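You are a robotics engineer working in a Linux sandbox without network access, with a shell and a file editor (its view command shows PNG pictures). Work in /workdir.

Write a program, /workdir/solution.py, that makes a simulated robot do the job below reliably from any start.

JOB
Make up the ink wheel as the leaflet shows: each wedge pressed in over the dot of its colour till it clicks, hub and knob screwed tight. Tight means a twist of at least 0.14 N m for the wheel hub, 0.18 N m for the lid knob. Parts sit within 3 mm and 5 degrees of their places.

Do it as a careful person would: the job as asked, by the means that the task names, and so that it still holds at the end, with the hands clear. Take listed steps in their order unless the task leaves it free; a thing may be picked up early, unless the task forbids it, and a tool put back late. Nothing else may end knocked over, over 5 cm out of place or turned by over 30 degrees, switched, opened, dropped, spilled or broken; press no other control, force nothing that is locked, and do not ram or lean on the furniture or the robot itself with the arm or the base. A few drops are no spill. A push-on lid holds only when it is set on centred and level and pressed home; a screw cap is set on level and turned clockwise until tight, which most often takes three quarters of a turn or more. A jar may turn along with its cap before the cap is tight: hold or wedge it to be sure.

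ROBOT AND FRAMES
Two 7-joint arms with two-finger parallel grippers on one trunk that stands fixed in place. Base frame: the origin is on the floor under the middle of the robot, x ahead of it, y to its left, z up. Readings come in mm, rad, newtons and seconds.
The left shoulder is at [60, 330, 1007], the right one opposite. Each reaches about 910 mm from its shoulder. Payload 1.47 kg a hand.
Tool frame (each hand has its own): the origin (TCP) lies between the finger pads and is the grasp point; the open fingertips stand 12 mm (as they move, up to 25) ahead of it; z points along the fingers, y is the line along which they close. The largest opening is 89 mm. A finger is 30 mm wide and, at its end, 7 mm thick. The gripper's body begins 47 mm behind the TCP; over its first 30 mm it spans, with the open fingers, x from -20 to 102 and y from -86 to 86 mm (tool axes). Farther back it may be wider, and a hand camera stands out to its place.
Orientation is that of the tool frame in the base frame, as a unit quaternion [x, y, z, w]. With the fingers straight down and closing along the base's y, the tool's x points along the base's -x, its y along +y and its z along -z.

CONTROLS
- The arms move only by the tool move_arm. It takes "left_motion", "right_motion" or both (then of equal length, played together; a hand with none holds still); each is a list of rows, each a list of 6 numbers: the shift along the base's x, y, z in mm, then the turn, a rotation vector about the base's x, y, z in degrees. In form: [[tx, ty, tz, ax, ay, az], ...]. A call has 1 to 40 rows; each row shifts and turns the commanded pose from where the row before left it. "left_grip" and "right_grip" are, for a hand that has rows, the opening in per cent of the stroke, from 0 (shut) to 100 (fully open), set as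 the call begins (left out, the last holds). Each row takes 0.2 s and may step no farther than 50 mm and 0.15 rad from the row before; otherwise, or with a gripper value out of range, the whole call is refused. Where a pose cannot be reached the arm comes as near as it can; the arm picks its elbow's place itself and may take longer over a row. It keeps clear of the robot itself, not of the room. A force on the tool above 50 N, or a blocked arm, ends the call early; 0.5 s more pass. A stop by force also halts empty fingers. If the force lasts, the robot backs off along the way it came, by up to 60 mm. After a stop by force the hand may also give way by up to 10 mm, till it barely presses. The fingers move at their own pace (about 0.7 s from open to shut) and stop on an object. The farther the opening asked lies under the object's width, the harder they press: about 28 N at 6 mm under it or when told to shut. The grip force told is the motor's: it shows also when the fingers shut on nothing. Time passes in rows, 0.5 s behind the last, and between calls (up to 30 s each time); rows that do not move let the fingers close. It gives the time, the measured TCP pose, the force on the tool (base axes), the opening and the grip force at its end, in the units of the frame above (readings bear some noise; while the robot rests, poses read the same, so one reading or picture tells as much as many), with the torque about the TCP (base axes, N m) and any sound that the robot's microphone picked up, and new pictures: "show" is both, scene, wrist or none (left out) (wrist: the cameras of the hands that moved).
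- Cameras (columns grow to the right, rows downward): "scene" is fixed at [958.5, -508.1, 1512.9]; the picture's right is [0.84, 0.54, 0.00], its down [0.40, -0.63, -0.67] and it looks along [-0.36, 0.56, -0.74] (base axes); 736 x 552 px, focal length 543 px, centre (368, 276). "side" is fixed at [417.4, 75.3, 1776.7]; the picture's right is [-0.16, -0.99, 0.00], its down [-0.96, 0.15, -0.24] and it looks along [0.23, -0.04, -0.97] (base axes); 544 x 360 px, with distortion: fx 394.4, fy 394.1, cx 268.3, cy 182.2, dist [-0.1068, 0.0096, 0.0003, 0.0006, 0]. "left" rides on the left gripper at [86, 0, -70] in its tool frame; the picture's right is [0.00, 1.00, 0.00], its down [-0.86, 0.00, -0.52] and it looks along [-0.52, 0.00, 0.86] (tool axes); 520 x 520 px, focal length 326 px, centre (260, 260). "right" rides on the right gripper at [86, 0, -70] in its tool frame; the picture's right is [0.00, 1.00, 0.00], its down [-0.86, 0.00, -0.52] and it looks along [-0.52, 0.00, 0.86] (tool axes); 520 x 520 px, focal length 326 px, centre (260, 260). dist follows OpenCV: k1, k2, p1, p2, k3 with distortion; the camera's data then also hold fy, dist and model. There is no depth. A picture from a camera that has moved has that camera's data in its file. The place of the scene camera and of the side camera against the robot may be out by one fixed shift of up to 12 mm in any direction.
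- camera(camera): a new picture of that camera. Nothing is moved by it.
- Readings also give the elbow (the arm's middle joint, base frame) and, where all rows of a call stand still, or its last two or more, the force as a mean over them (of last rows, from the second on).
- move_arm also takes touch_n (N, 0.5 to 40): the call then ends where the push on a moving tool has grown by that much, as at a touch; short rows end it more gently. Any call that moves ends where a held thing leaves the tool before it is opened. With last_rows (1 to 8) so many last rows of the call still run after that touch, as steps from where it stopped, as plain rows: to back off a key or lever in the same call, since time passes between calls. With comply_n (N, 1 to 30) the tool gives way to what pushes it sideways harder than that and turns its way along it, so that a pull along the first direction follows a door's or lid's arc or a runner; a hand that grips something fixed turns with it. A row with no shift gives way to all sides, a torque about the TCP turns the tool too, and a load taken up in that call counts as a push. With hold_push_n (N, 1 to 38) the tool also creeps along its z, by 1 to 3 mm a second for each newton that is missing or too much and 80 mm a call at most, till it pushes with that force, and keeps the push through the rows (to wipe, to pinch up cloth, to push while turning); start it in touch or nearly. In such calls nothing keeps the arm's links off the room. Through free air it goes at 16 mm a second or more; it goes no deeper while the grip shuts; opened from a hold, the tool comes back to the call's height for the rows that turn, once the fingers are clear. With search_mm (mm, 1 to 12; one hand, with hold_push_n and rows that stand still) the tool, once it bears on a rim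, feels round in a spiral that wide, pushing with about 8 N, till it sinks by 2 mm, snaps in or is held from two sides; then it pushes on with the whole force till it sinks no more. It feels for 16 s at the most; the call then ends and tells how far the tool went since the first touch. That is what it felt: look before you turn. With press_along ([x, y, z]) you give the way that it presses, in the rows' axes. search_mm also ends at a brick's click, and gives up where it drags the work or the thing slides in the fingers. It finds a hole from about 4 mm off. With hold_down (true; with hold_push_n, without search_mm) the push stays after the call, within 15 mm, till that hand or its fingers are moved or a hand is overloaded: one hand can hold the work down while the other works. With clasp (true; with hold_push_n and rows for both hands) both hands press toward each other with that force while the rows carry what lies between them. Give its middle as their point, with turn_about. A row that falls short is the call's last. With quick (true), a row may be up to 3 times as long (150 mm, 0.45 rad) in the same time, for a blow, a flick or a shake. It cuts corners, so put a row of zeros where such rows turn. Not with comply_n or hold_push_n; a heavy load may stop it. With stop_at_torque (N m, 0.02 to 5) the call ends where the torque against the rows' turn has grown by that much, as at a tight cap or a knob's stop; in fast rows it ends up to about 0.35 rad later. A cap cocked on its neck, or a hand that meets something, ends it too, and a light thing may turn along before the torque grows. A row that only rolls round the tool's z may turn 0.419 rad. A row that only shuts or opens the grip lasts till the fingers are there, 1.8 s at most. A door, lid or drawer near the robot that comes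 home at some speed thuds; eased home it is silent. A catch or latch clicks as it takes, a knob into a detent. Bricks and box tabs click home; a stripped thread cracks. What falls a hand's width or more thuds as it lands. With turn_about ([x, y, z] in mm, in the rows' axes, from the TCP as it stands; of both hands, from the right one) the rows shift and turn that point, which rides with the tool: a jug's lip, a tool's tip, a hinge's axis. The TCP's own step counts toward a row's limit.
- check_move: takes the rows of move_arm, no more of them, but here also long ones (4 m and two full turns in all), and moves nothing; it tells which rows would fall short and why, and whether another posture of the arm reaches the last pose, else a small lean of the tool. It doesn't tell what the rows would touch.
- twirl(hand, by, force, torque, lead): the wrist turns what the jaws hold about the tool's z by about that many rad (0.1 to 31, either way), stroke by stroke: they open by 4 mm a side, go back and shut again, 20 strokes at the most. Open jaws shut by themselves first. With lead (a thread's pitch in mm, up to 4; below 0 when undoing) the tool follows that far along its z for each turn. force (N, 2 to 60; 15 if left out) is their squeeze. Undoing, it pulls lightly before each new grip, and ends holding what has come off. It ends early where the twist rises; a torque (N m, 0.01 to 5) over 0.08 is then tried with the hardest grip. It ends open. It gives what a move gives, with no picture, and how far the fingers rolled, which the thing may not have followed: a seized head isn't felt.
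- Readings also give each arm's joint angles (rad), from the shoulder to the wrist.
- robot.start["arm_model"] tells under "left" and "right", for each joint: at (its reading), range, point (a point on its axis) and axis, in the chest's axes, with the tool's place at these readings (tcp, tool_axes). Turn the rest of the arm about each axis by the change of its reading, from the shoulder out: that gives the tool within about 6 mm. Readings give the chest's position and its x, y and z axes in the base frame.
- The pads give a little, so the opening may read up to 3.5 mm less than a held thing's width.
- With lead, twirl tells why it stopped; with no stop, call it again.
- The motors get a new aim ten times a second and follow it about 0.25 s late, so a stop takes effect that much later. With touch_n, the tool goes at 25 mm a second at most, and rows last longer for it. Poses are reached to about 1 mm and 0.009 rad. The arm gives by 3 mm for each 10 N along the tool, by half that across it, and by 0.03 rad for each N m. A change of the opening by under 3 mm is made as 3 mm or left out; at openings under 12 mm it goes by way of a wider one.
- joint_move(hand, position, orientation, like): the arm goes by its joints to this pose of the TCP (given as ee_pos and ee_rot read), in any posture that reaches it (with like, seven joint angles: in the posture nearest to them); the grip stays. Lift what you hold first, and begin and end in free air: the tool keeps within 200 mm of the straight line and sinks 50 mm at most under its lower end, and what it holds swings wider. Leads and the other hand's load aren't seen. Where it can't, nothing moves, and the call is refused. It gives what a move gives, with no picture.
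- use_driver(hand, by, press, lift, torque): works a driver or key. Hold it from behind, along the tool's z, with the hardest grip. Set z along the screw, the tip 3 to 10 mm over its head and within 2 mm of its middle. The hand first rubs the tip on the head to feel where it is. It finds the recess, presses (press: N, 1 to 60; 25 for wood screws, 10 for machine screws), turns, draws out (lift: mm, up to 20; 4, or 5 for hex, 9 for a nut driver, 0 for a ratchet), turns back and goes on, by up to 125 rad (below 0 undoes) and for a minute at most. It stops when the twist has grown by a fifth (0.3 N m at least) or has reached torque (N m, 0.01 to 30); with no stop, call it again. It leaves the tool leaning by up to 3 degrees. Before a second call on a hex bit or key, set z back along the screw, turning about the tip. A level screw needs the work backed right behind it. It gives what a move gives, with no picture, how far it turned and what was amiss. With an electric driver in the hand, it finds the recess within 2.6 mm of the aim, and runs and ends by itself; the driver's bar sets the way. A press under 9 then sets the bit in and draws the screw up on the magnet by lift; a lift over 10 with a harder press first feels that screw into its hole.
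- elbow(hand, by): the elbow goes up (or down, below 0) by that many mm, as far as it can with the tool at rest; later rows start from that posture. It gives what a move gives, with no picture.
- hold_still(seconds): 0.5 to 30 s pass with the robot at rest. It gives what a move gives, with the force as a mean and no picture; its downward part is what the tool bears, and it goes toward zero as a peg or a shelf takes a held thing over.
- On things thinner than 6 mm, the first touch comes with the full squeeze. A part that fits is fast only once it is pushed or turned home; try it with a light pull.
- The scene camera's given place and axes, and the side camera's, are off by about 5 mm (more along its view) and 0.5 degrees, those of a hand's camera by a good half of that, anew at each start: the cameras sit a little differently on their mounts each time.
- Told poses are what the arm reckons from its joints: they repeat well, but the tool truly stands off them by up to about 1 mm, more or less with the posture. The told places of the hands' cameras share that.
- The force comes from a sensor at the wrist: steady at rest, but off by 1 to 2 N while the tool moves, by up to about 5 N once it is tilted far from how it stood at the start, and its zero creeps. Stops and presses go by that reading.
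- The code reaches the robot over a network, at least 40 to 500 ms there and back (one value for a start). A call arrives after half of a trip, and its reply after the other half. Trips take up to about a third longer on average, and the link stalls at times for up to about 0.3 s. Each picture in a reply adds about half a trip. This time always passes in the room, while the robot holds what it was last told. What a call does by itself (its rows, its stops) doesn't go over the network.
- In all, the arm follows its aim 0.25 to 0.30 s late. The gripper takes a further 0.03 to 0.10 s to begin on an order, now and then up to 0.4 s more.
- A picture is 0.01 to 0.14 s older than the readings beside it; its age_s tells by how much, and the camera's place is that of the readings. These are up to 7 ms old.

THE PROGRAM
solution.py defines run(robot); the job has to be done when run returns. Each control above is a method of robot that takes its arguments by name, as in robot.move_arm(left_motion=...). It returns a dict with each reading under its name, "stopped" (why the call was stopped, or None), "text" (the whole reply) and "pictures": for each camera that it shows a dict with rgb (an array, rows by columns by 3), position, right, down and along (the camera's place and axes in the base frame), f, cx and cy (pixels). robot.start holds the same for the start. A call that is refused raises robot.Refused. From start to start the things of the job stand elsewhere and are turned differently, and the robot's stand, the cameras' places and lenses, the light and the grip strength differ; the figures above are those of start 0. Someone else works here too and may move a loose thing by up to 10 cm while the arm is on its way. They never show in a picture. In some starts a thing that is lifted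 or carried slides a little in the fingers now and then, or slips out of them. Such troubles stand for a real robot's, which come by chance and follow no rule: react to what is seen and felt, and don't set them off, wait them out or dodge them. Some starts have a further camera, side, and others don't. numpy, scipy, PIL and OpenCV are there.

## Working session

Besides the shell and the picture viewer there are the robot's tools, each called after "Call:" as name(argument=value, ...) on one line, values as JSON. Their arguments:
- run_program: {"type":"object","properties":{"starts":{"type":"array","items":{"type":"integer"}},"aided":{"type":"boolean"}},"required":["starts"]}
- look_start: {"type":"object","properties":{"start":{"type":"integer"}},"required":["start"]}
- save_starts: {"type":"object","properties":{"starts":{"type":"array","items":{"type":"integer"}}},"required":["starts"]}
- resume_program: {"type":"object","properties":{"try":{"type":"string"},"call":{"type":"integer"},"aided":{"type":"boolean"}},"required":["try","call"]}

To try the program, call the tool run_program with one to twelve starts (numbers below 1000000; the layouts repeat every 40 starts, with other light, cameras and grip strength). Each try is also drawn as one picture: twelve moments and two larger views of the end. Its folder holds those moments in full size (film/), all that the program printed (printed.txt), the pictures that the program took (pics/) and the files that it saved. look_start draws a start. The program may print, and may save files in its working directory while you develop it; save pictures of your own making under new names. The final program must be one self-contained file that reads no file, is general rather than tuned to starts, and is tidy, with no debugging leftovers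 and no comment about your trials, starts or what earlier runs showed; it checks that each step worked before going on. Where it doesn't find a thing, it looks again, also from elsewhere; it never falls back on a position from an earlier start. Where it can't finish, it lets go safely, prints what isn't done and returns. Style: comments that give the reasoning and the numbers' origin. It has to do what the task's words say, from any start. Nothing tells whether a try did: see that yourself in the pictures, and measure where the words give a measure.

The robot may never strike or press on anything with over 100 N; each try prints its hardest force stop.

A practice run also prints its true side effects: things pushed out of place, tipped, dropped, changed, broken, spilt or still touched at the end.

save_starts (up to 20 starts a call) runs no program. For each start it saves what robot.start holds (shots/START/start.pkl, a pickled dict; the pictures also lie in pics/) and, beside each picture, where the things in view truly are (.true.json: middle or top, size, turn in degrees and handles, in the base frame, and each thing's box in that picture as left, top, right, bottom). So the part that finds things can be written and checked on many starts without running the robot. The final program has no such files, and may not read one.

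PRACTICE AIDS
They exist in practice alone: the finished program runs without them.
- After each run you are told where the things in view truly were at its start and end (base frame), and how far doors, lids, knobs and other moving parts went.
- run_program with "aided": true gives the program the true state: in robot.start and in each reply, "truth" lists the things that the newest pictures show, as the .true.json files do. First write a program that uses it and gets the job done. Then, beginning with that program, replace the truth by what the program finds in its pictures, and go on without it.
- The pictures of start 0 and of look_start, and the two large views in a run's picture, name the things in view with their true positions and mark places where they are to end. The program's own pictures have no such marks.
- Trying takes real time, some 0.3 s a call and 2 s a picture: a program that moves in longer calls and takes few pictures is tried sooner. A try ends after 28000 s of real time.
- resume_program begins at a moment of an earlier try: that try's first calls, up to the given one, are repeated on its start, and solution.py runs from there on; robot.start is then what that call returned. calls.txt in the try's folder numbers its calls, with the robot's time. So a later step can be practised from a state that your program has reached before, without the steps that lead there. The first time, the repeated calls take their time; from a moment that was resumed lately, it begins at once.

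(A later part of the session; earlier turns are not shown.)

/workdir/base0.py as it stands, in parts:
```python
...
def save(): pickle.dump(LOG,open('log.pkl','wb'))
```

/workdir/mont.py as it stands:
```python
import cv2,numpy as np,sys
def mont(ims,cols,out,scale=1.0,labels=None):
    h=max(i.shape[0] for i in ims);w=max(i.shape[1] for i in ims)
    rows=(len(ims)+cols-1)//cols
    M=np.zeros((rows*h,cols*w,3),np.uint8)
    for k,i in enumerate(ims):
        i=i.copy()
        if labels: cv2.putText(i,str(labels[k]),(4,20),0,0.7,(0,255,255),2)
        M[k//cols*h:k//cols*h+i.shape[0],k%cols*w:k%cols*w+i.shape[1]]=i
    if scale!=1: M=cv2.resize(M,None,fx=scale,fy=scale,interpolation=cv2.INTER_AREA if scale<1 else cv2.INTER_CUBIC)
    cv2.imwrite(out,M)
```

View /workdir/v/a.png

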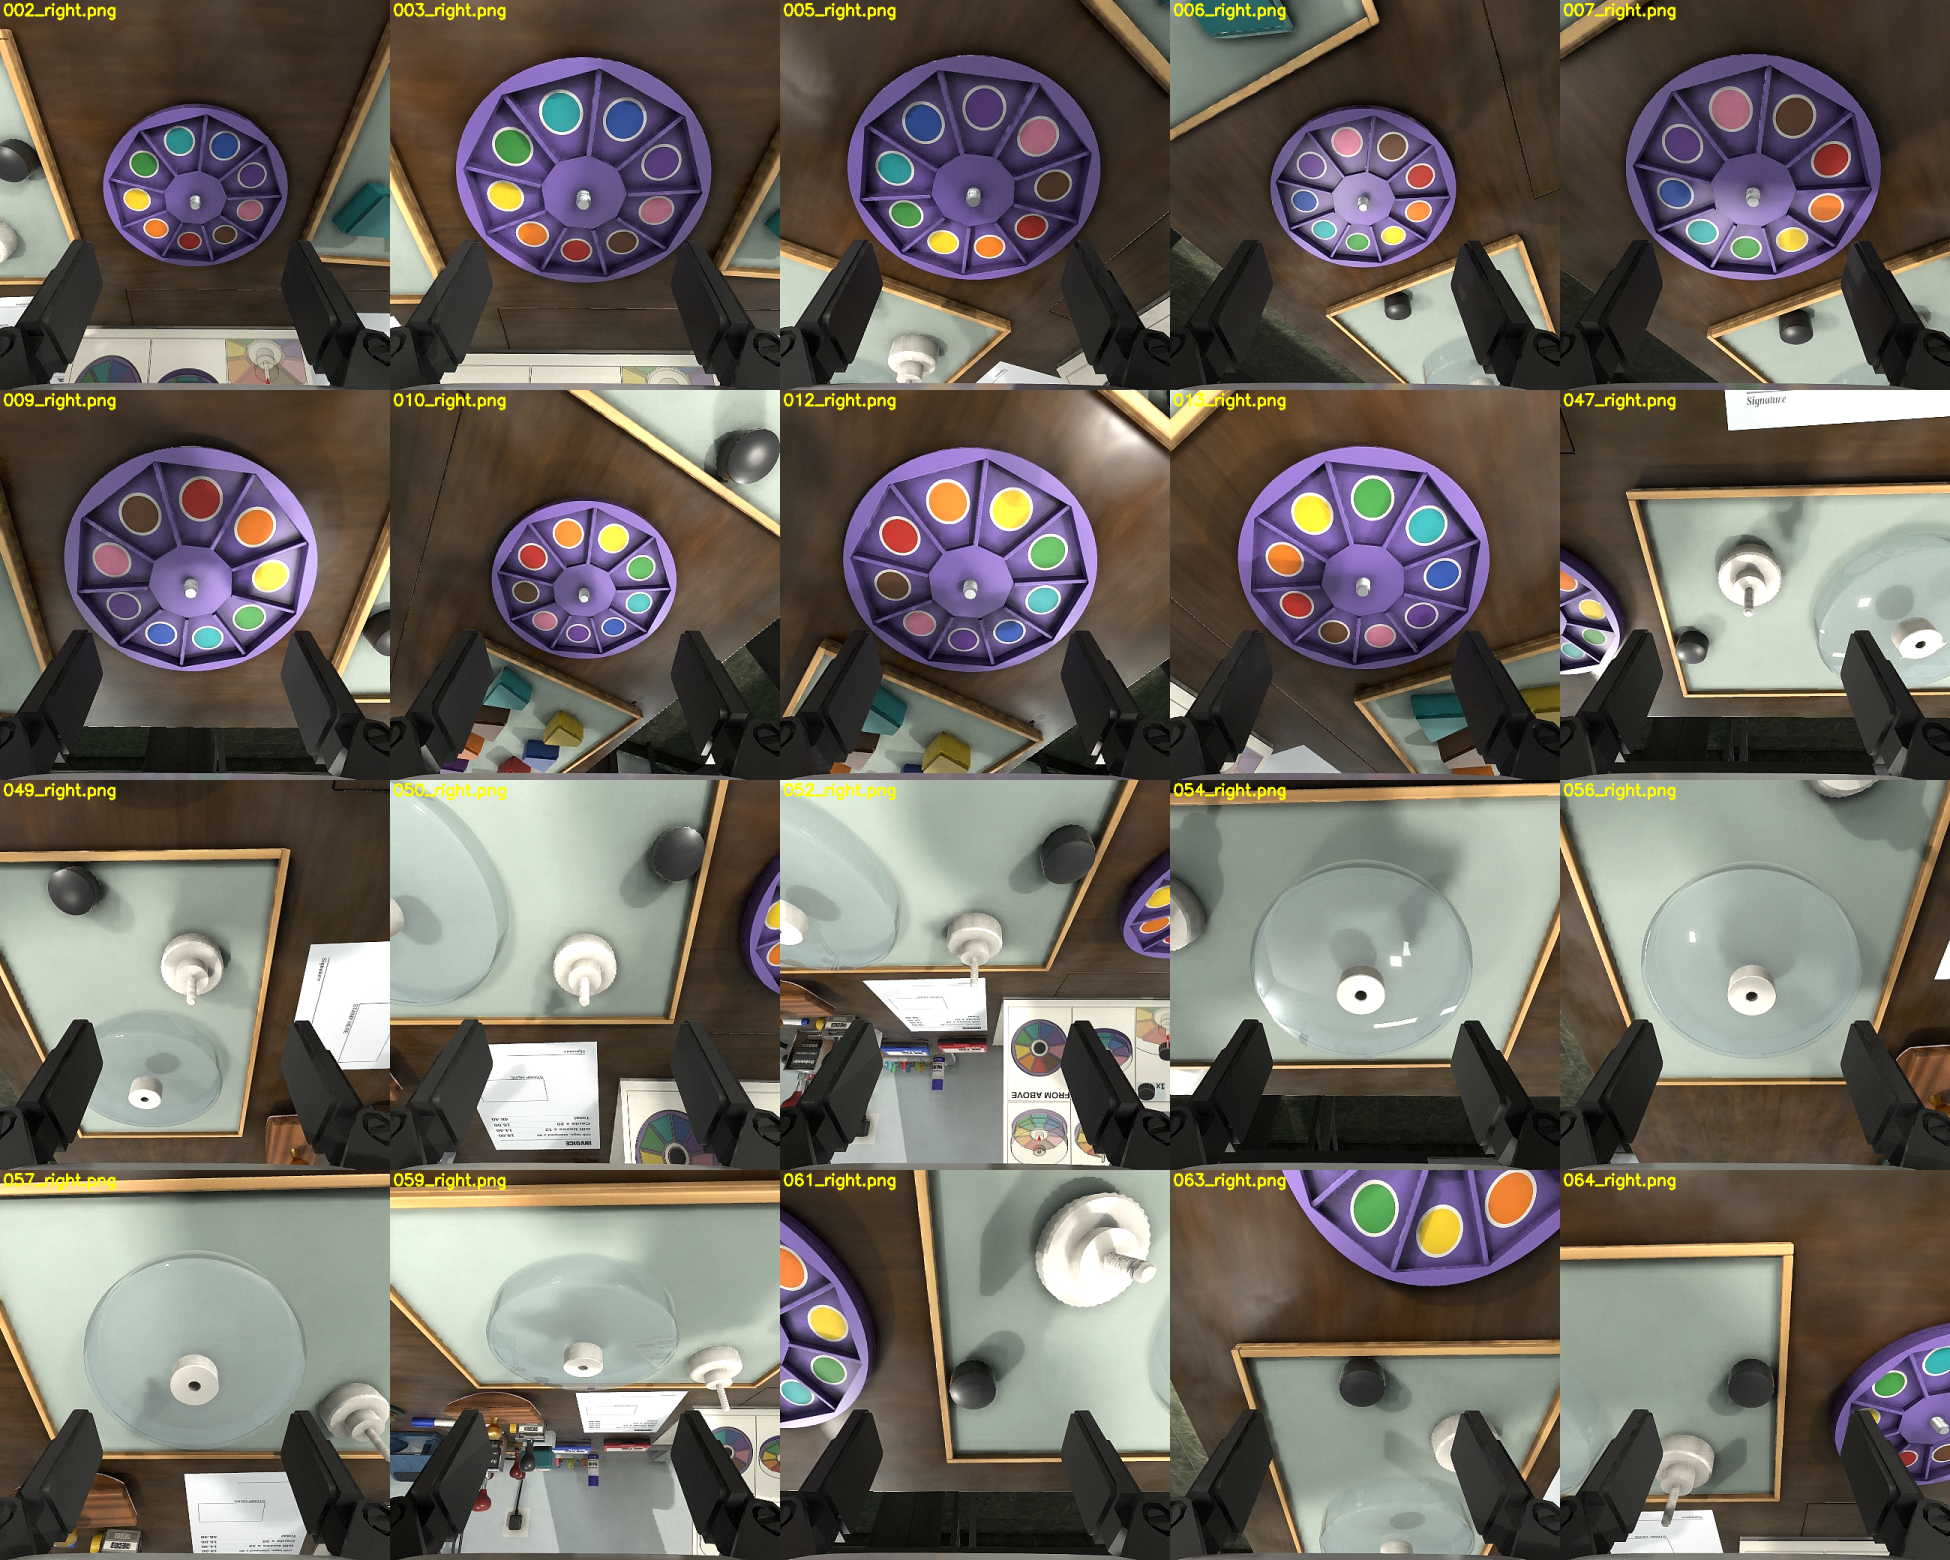

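View /workdir/v/b.png

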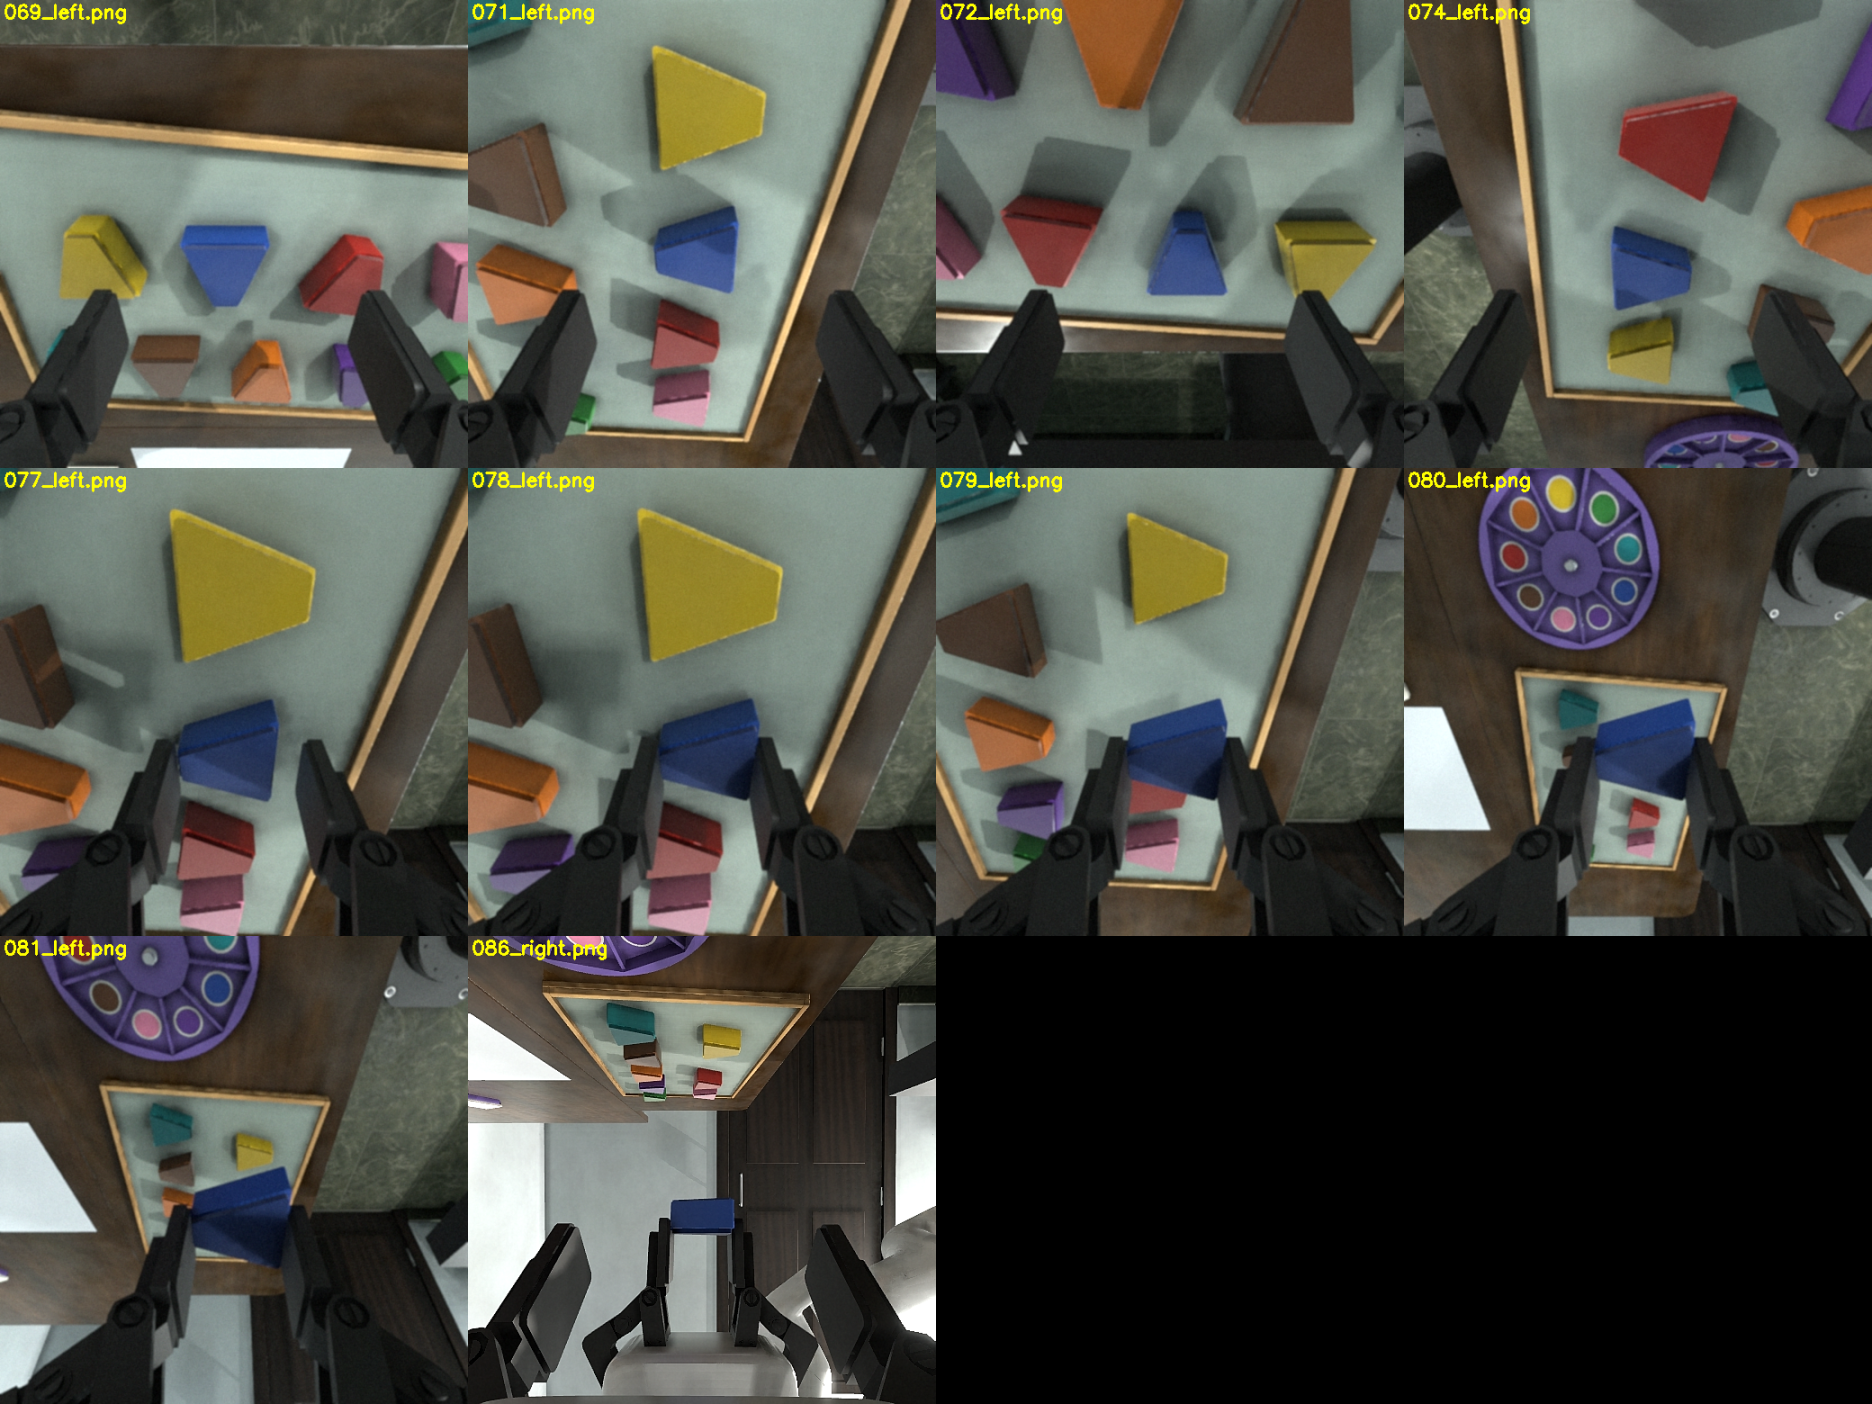

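```bash
cd /workdir; cat > vis0.py <<'E'
import numpy as np,cv2,pickle
from scipy.spatial.transform import Rotation as Rot
from scipy.optimize import least_squares
from scipy.ndimage import map_coordinates
class V:
    def __init__(s,p,cal=np.zeros(6)):
        s.rgb=p['rgb'].astype(np.float32); s.R0=np.array([p['right'],p['down'],p['along']],float); s.p0=np.array(p['position'],float)
        s.f=p['f'];s.c=np.array([p['cx'],p['cy']])-.5; s.set(cal)
    def set(s,cal):
        s.p=s.p0+cal[:3]@s.R0; s.R=Rot.from_rotvec(cal[3:],degrees=True).as_matrix()@s.R0
    def proj(s,P):
        d=(np.asarray(P,float)-s.p)@s.R.T
        return s.c+s.f*d[...,:2]/d[...,2:]
    def back(s,uv,z):
        uv=np.asarray(uv,float); d=np.concatenate([(uv-s.c)/s.f,np.ones(uv.shape[:-1]+(1,))],-1)@s.R
        return s.p+d*((z-s.p[2])/d[...,2:])
    def samp(s,uv):
        return np.stack([map_coordinates(s.rgb[...,k],[uv[...,1],uv[...,0]],order=1,mode='nearest') for k in range(3)],-1)
    def ortho(s,c,yaw,half,z,res):
        g=np.arange(-half,half,res)+res/2; X,Y=np.meshgrid(g,-g); a=np.radians(yaw)
        P=np.stack([c[0]+X*np.cos(a)-Y*np.sin(a),c[1]+X*np.sin(a)+Y*np.cos(a),X*0+z],-1)
        uv=s.proj(P).astype(np.float32)
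        return cv2.remap(s.rgb,uv[...,0],uv[...,1],cv2.INTER_CUBIC)
E
cat > m1.py <<'E'
from vis0 import *
from mont import *
L=pickle.load(open('runs/004_start1/log.pkl','rb'))
vs=[V(r['pictures']['right']) for t,r in L if t=='holder']
x=np.array([0,0,0,0,0,0,615,-38,-96,44,753,9.8])
A=np.radians(np.arange(0,360,15))
def ring(x,k,r=None):
    a=np.radians(x[8]+90-40*k); c=np.array([x[6]+x[9]*np.cos(a),x[7]+x[9]*np.sin(a),x[10]])
    return c,np.stack([np.cos(A),np.sin(A),A*0],-1)
per=np.zeros((len(vs),3))
for it,span in enumerate([6,5,3,2,1.5,1.5]):
    obs=[]
    for i,v in enumerate(vs):
        v.set(x[:6])
        for k in range(9):
            c,u=ring(x,k); t=np.arange(-span,span+.01,.05)
            P=c+u[:,None]*(x[11]+t)[None,:,None]
            w=v.samp(v.proj(P)).min(-1); w=cv2.GaussianBlur(w,(0,0),sigmaX=6,sigmaY=.01)
            j=w.argmax(1); ok=(j>0)&(j<len(t)-1)
            obs.append((i,k,v.proj(P[np.arange(len(A)),j])[ok]))
    def res(x,per=None):
        o=[]
        for v in vs: v.set(x[:6])
        for i,k,uv in obs:
            c,_=ring(x,k); Q=vs[i].back(uv,x[10])-(0 if per is None else np.r_[per[i,:2],0])
            o.append(np.linalg.norm(Q-c,axis=1)-x[11])
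        return np.concatenate(o)
    r=least_squares(res,x,loss='cauchy',f_scale=span/10); x=r.x
    print(np.round(x,2),np.median(abs(r.fun)))
r=least_squares(lambda p:res(x,p.reshape(-1,2)),np.zeros(2*len(vs)),loss='cauchy',f_scale=.2);print(np.round(r.x.reshape(-1,2),2),np.median(abs(r.fun)))
np.save('cal_r1.npy',x)
ims=[]
for z in (760,761):
    o=np.mean([v.ortho(x[6:8],x[8],75,z,.16) for v in vs],0)
    ims.append(np.clip(o*1.8,0,255).astype(np.uint8)[...,::-1])
mont(ims,2,'v/a.png')
E
python3 m1.py
```

```text
[ 2.2400e+00 -5.2800e+00  6.0100e+00 -2.4000e-01  2.7000e-01  9.0000e-02
  6.1463e+02 -3.6750e+01 -9.6480e+01  4.7000e+01  7.4555e+02  1.0270e+01] 0.12726719419604393
[ 2.2300e+00 -4.6800e+00  4.9500e+00 -2.1000e-01  2.6000e-01  1.0000e-01
  6.1463e+02 -3.6750e+01 -9.6470e+01  4.6980e+01  7.4688e+02  1.0270e+01] 0.11963875745291119
[ 2.2600e+00 -4.4500e+00  4.5800e+00 -2.1000e-01  2.7000e-01  9.0000e-02
  6.1463e+02 -3.6750e+01 -9.6480e+01  4.6970e+01  7.4734e+02  1.0270e+01] 0.10859844237565408
[ 2.2800e+00 -3.8500e+00  3.6200e+00 -2.1000e-01  2.8000e-01  8.0000e-02
  6.1463e+02 -3.6750e+01 -9.6490e+01  4.6950e+01  7.4853e+02  1.0270e+01] 0.10944712902029963
[ 2.3000e+00 -3.4800e+00  3.0300e+00 -2.1000e-01  2.9000e-01  8.0000e-02
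  6.1463e+02 -3.6750e+01 -9.6500e+01  4.6940e+01  7.4926e+02  1.0260e+01] 0.10652621080629654
[ 2.3000e+00 -3.4500e+00  2.9600e+00 -2.1000e-01  2.9000e-01  9.0000e-02
  6.1463e+02 -3.6750e+01 -9.6490e+01  4.6950e+01  7.4931e+02  1.0270e+01] 0.10486702810260695
[[ 0.04  0.05]
 [-0.07  0.18]
 [ 0.07 -0.14]
 [ 0.04 -0.07]
 [-0.09  0.06]
 [-0.05  0.13]
 [ 0.29  0.  ]
 [-0.11 -0.  ]
 [-0.11 -0.27]] 0.06889848355746508
```

View /workdir/v/a.png

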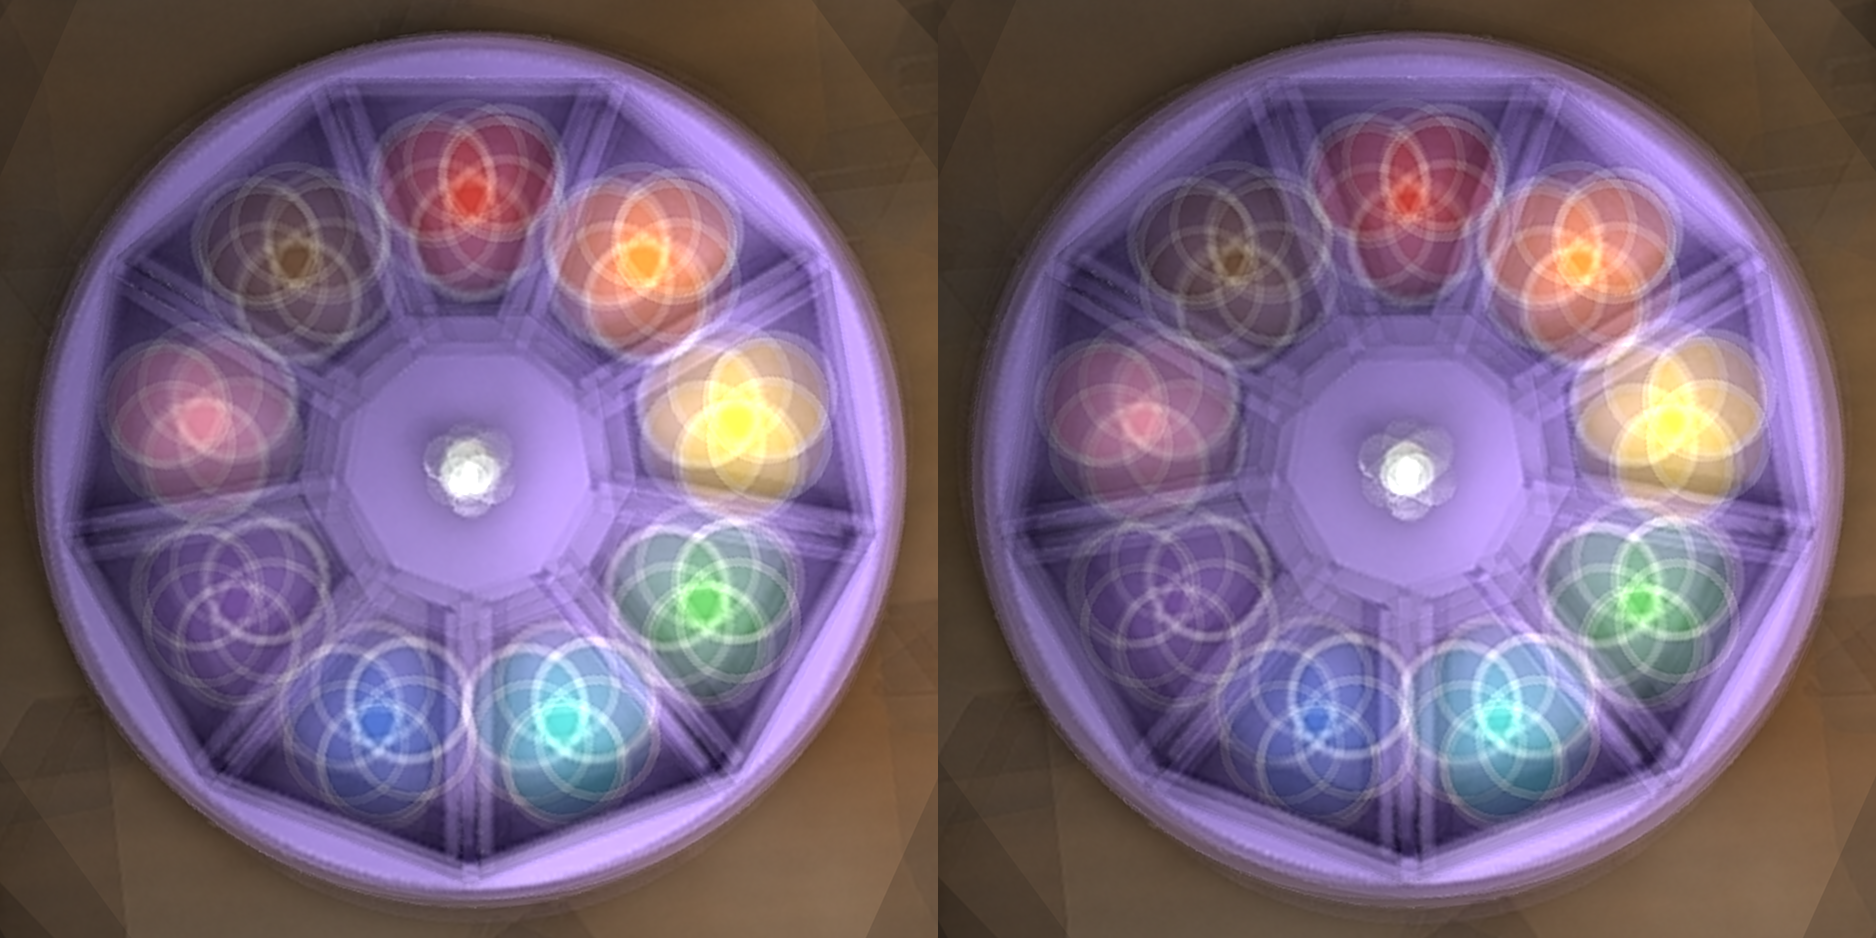

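```bash
cd /workdir; cat > m2.py <<'E'
from vis0 import *
from mont import *
np.set_printoptions(suppress=True,precision=2,linewidth=200)
L=pickle.load(open('runs/004_start1/log.pkl','rb'))
x=np.load('cal_r1.npy')
vs=[V(r['pictures']['right'],x[:6]) for t,r in L if t=='holder']
g=np.arange(-75,75,.25)+.125;X,Y=np.meshgrid(g,-g);R=np.hypot(X,Y)
for z in np.arange(744,768,.5):
    o=np.mean([v.ortho(x[6:8],x[8],75,z,.25) for v in vs],0).mean(-1)
    G=cv2.Sobel(o,-1,1,0)**2+cv2.Sobel(o,-1,0,1)**2
    print(z-x[10]+0,np.array([G[(R>a)&(R<b)].mean() for a,b in((0,5),(20,26),(28,34),(60,66),(68,73))]))
ims=[]
for z in (x[10]+8,):
    o=np.mean([v.ortho(x[6:8],x[8],75,z,.125) for v in vs],0)
    ims.append(np.clip(o*1.8,0,255).astype(np.uint8)[...,::-1])
mont(ims,1,'v/a.png')
E
python3 m2.py | awk 'NR%1==0' | sed -n '18,46p'
```

```text
3.1944564843475973 [3392.2  1953.34  398.96  764.68  853.58]
3.6944564843475973 [3736.44 2347.23  527.32  852.33  933.78]
4.194456484347597 [4470.51 1792.94  756.36 1028.53 1103.68]
4.694456484347597 [5074.58 1281.03  947.61 1232.01 1328.59]
5.194456484347597 [4843.09 1192.86 1225.27 1571.17 1582.5 ]
5.694456484347597 [4305.44 1144.39 1416.21 1848.05 1761.76]
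6.194456484347597 [3918.06  984.31 1275.46 1820.38 1991.92]
6.694456484347597 [3395.51  853.2  1127.06 2155.68 2663.37]
7.194456484347597 [3159.42  768.79 1094.3  3276.73 4134.78]
7.694456484347597 [3430.88  709.77 1071.12 3941.97 4986.86]
8.194456484347597 [3312.18  668.27 1067.02 2993.72 3802.51]
8.694456484347597 [3133.95  622.36 1064.45 1913.03 2396.49]
9.194456484347597 [3085.67  566.37 1071.75 1463.86 1780.2 ]
9.694456484347597 [2910.35  513.61 1082.79 1235.12 1251.3 ]
10.194456484347597 [2998.46  461.81 1068.36 1049.58  870.98]
10.694456484347597 [3296.26  423.77 1072.66  895.62  725.47]
11.194456484347597 [3914.16  406.56 1081.92  837.92  622.69]
11.694456484347597 [3899.69  415.72 1106.53  842.49  553.99]
12.194456484347597 [3116.31  412.45 1095.74  791.58  507.92]
12.694456484347597 [3018.05  390.43 1070.04  757.46  472.96]
13.194456484347597 [4250.82  407.13 1065.93  682.03  448.53]
13.694456484347597 [7224.49  476.98 1083.68  619.43  427.18]
14.194456484347597 [6697.35  565.55 1084.52  582.95  408.31]
14.694456484347597 [3895.47  618.33 1062.76  586.32  393.41]
15.194456484347597 [2827.51  653.51 1038.95  586.41  379.89]
15.694456484347597 [2574.98  683.7  1009.23  581.75  368.58]
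16.194456484347597 [2506.56  720.01 1002.27  576.84  357.56]
16.694456484347597 [2334.54  745.14 1001.9   531.23  346.82]
17.194456484347597 [2124.67  778.25 1014.54  492.36  337.92]
```

View /workdir/v/a.png

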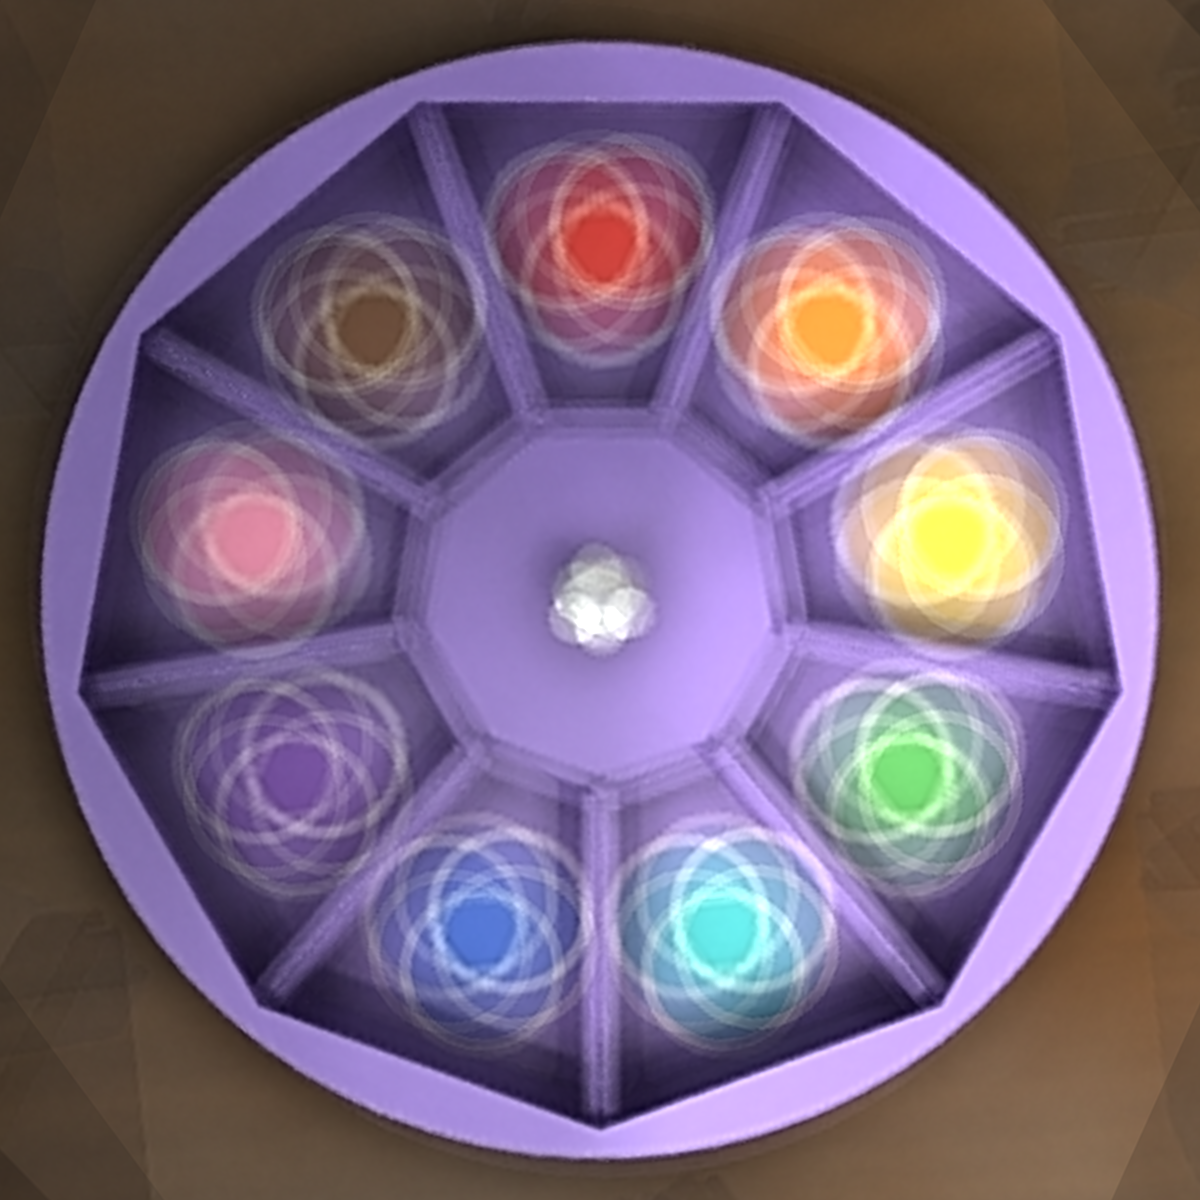

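```bash
cd /workdir; python3 -c "
from mont import *
def C(f,x,y,w,a=1.6,s=None):
    i=cv2.imread('runs/004_start1/pics/'+f)[y:y+w,x:x+w]
    return cv2.resize(cv2.convertScaleAbs(i,alpha=a),(620,620),interpolation=cv2.INTER_CUBIC)
mont([C('086_right.png',195,255,130,3),C('077_left.png',180,35,190),C('072_left.png',60,200,130,2),C('081_left.png',170,240,180,3),C('061_right.png',330,15,180,1.1),C('052_right.png',205,160,120,1.1),C('059_right.png',120,90,280,1.3),C('052_right.png',335,50,100,2.5),C('057_right.png',210,225,100,1.2)],3,'v/a.png')"
```

```text
(no output)
```

View /workdir/v/a.png

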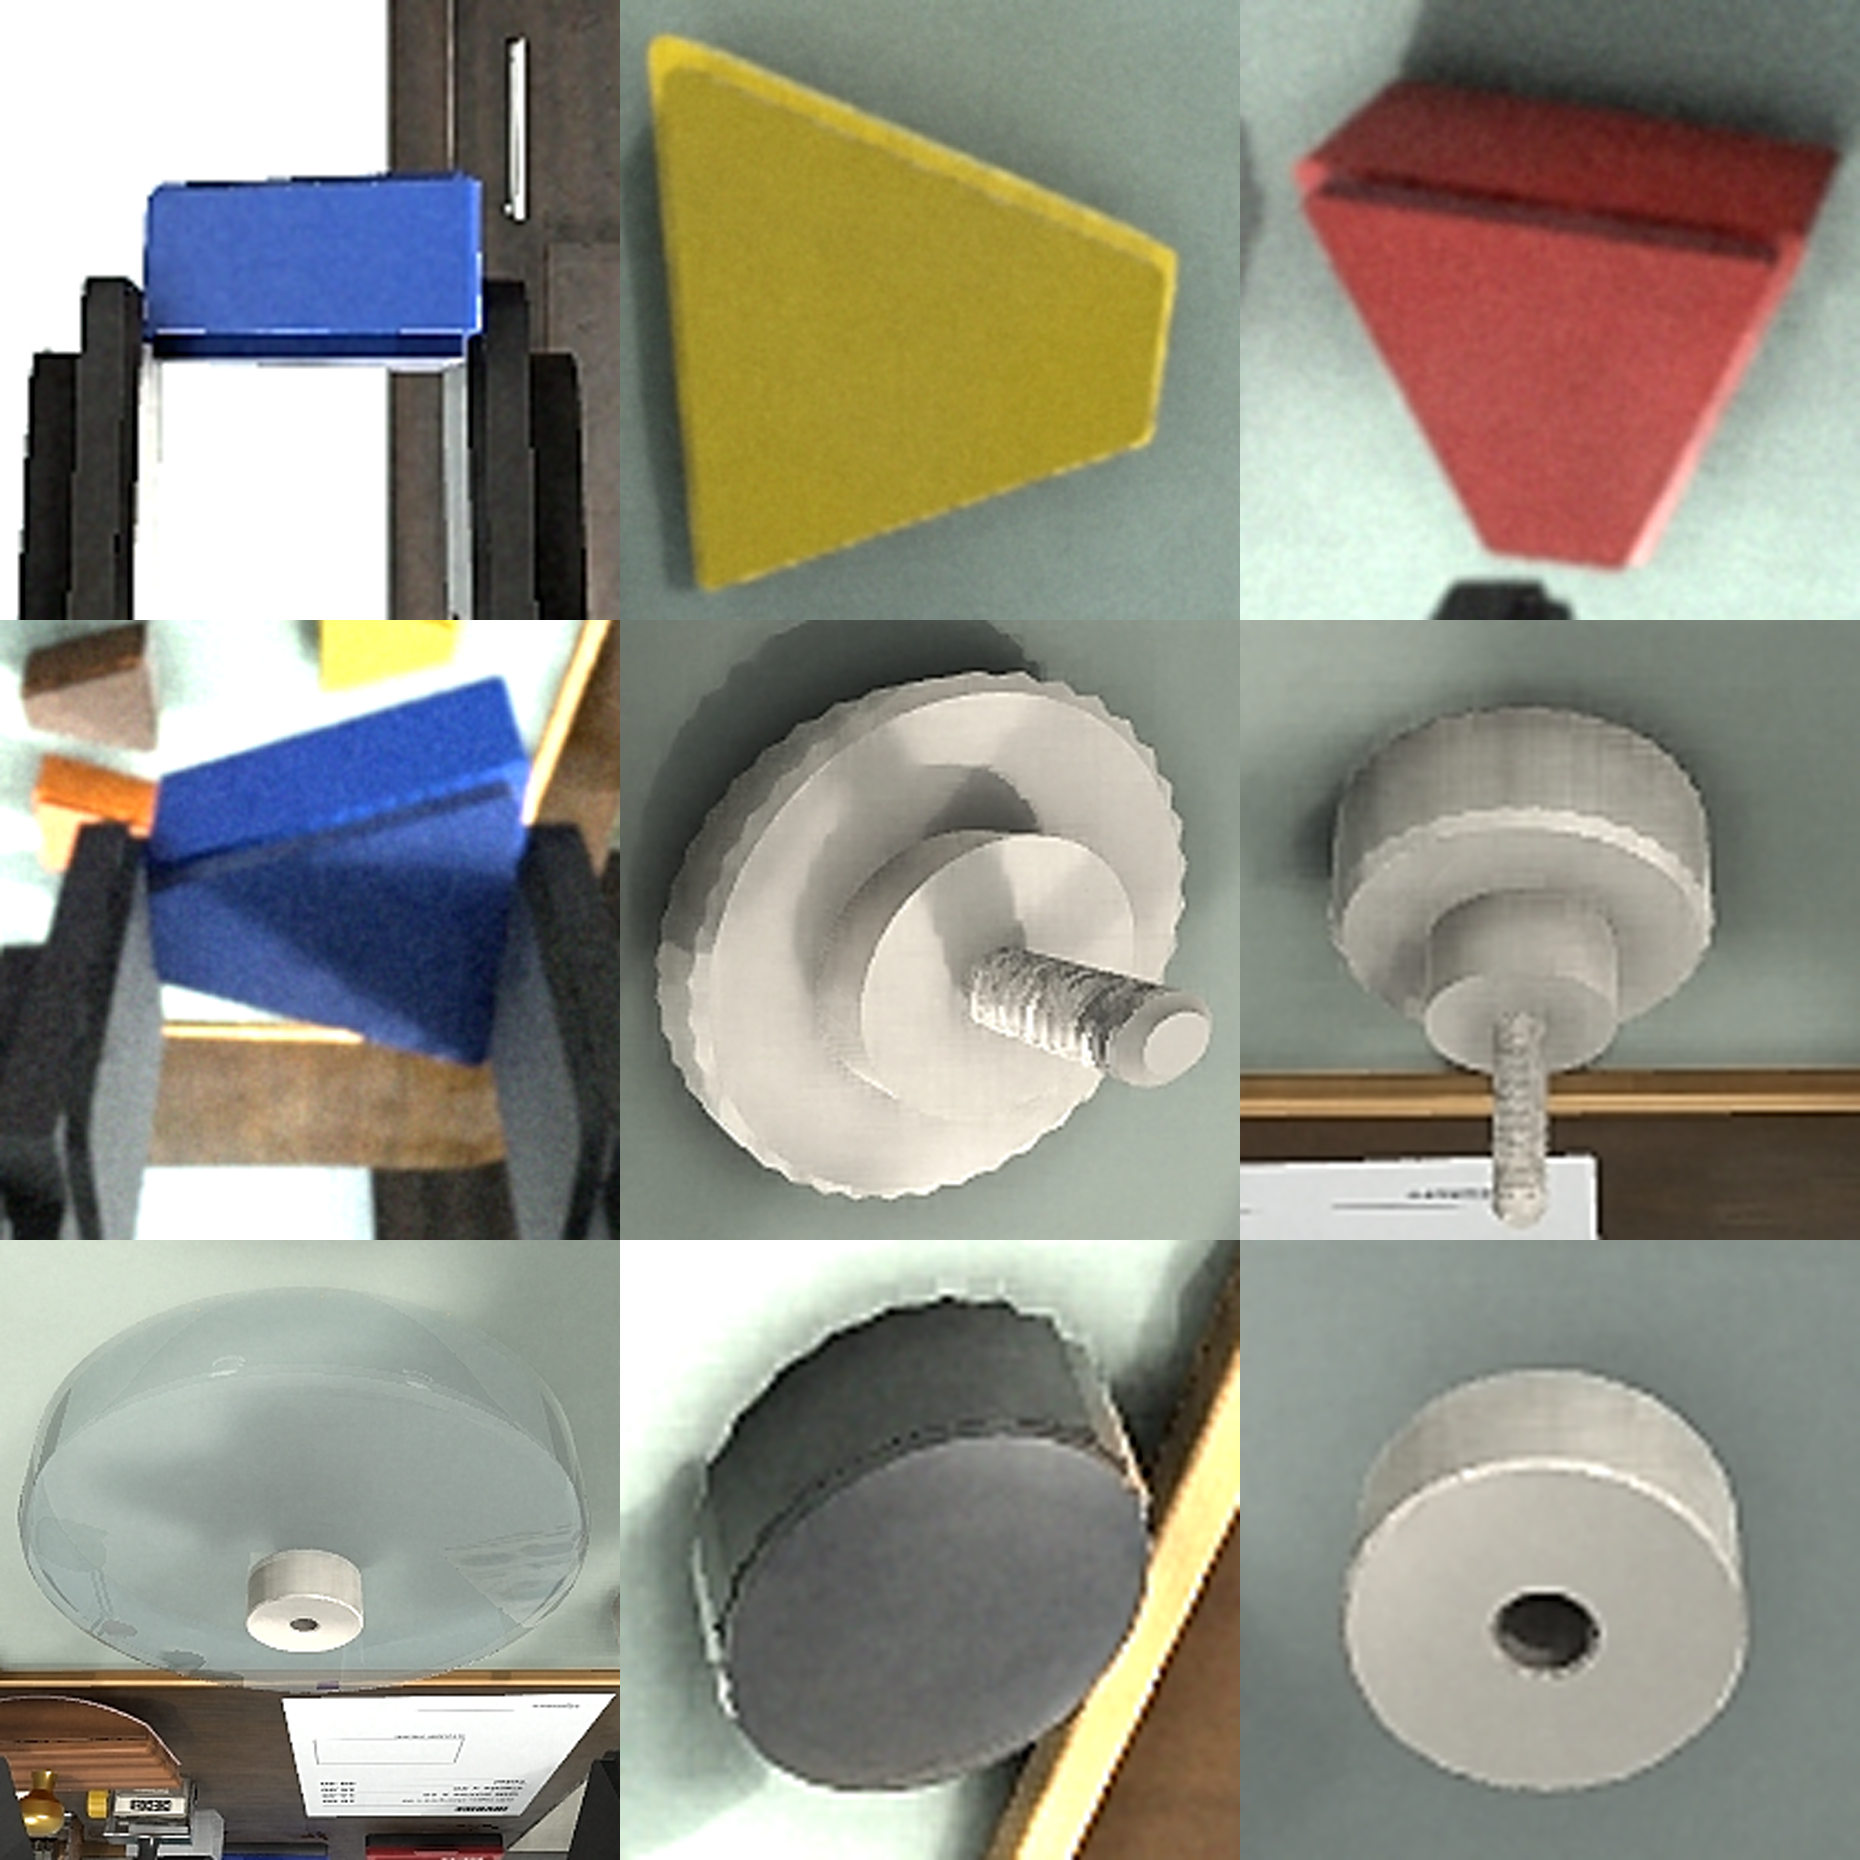

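```bash
cd /workdir; cat > m3.py <<'E'
from vis0 import *
from mont import *
np.set_printoptions(suppress=True,precision=2,linewidth=200)
L=pickle.load(open('runs/004_start1/log.pkl','rb'))
x=np.load('cal_r1.npy')
# gauge: dots at 754.6
vs=[V(r['pictures']['right'],x[:6]) for t,r in L if t=='holder']
dz=754.6-x[10]
cal=x[:6].copy(); cal[:3]+=vs[0].R0@np.array([0,0,dz]); print('cal',cal)
for v in vs: v.set(cal)
def prof(z,kind):
    t=np.arange(-4,4,.05); out=[]
    for k in range(9):
        a=np.radians(x[8]+90-40*k+(20 if kind=='div' else 0)); u=np.array([np.cos(a),np.sin(a),0]); w=np.array([-u[1],u[0],0]); c=np.array([x[6],x[7],z])
        for v in vs:
            if kind=='div':
                d=(v.p-c)@w
                if abs(d)>15: continue
                P=c+np.arange(30,58,1.)[:,None,None]*u+t[None,:,None]*w
            else:
                r0,hw=kind
                if (v.p-c)@u<r0+10: continue
                P=c+np.arange(-hw,hw,1.)[:,None,None]*w+(t+r0)[None,:,None]*u
            out.append(v.samp(v.proj(P)).mean((0,2)))
    return t,np.mean(out,0)
def peaks(t,p,o=0):
    g=abs(np.gradient(p)); return [(round(t[i]+o,2),round(g[i],2)) for i in range(1,len(t)-1) if g[i]>g[i-1] and g[i]>g[i+1] and g[i]>g.max()*.3]
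print('div',peaks(*prof(760.3,'div')))
print('rim in',peaks(*prof(762.2,(62,12)),62))
print('plateau',peaks(*prof(758.2,(23,4)),23))
# outer circle
A=np.radians(np.arange(0,360,3));u=np.stack([np.cos(A),np.sin(A),0*A],-1);t=np.arange(-3,3,.05)
def circ(z,r,side,c=x[6:8],vs=vs):
    o=[]
    for v in vs:
        C=np.r_[c,z]; m=((v.p-C)@u.T-r)*side>r*.3
        if m.any(): o.append(v.samp(v.proj(C+u[m][:,None]*(r+t)[None,:,None])).mean(-1))
    return peaks(t,np.concatenate(o).mean(0),r)
print('outer top',circ(762.2,70,-1)); print('outer bottom',circ(750,70,1)); print('stud',circ(768.5,3,-1))
c=np.array(x[6:8])+x[9]*np.array([np.cos(np.radians(x[8]+10)),np.sin(np.radians(x[8]+10))]); print('ring',circ(754.6,10,-1,c), circ(754.6,10,1,c))
# round parts: scan z and centre
ps=[V(r['pictures']['right'],cal) for t_,r in L if t_=='part']
from scipy.optimize import minimize
def fitc(vs,c,z,r,side=0,span=1.5):
    p=np.array([*c,z,r],float)
    for it in range(5):
        obs=[]
        for v in vs:
            C=np.r_[p[:3]]; d=(v.p-C)[:2]; d/=np.linalg.norm(d); m=(u[:,:2]@d)*side>=(0.2 if side else -1)
            tt=np.arange(-span,span,.05);P=C+u[m][:,None]*(p[3]+tt)[None,:,None]
            w=cv2.GaussianBlur(v.samp(v.proj(P)).mean(-1),(0,0),sigmaX=3,sigmaY=.01); g=abs(np.gradient(w,axis=1)); j=g.argmax(1); ok=(j>0)&(j<len(tt)-1)
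            obs.append(v.proj(P[np.arange(m.sum()),j])[ok])
        f=lambda p:np.concatenate([np.linalg.norm(v.back(o,p[2])[:,:2]-p[:2],axis=1)-p[3] for v,o in zip(vs,obs)])
        s=least_squares(f,p,loss='cauchy',f_scale=.2);p=s.x
    return p,np.median(abs(s.fun)).round(2)
print('hub foot',fitc(ps[0:4],[656,-218],755,22.5,1))
print('hub disc top',fitc(ps[0:4],[656,-218],771,22,-1))
print('hub disc top near',fitc(ps[0:4],[656,-218],772,21,1))
print('hub shoulder',fitc(ps[0:4],[656,-218],784,12,1))
print('hub shoulder foot',fitc(ps[0:4],[656,-218],772,12,1))
print('hub pin',fitc(ps[0:4],[656,-218],807,3,-1))
print('boss',fitc(ps[4:8],[613,-342],790,14,-1))
print('boss near',fitc(ps[4:8],[613,-342],790,14,1))
print('boss hole',fitc(ps[4:8],[613,-342],790,3.6,0))
print('boss foot',fitc(ps[4:8],[613,-342],777,14,1))
print('lid top',fitc(ps[4:8],[613,-342],777,71,-1,2.5))
print('lid foot',fitc(ps[4:8],[613,-342],755,72,1,2.5))
print('knob',fitc(ps[8:],[582,-165],773,13.5,-1))
print('knob foot',fitc(ps[8:],[582,-165],755,14,1))
E
python3 m3.py
```

```text
cal [ 2.31 -0.71 -1.57 -0.21  0.29  0.09]
div [(np.float64(-1.2), np.float32(2.75)), (np.float64(1.0), np.float32(2.89)), (np.float64(1.15), np.float32(2.87))]
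rim in [(np.float64(62.35), np.float32(4.29))]
plateau [(np.float64(23.5), np.float32(4.98))]
outer top [(np.float64(69.9), np.float32(4.75))]
outer bottom [(np.float64(67.5), np.float32(4.24)), (np.float64(67.65), np.float32(3.9)), (np.float64(69.85), np.float32(2.0))]
stud [(np.float64(3.05), np.float32(6.66))]
ring [(np.float64(9.4), np.float32(3.21)), (np.float64(10.95), np.float32(8.01))] [(np.float64(9.5), np.float32(2.98)), (np.float64(11.05), np.float32(8.19))]
hub foot (array([ 655.33, -217.67,  755.25,   22.43]), np.float64(0.17))
hub disc top (array([ 655.32, -217.79,  770.21,   21.71]), np.float64(0.28))
hub disc top near (array([ 655.27, -217.97,  771.55,   21.45]), np.float64(0.21))
hub shoulder (array([ 655.34, -217.72,  782.9 ,   11.32]), np.float64(0.16))
hub shoulder foot (array([ 655.43, -217.76,  771.54,   11.13]), np.float64(0.23))
hub pin (array([ 655.4 , -217.74,  807.41,    1.95]), np.float64(0.15))
boss (array([ 612.51, -342.47,  789.79,   14.45]), np.float64(0.15))
boss near (array([ 612.52, -342.46,  790.08,   14.8 ]), np.float64(0.33))
boss hole (array([ 612.54, -342.49,  789.17,    3.52]), np.float64(0.16))
boss foot (array([ 612.02, -342.55,  776.67,   14.84]), np.float64(0.15))
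lid top (array([ 612.58, -342.34,  777.38,   70.36]), np.float64(0.29))
lid foot (array([ 612.56, -342.6 ,  755.03,   72.13]), np.float64(0.78))
knob (array([ 583.46, -164.48,  773.53,   11.7 ]), np.float64(0.62))
knob foot (array([ 581.13, -165.  ,  755.12,   13.79]), np.float64(0.16))
```

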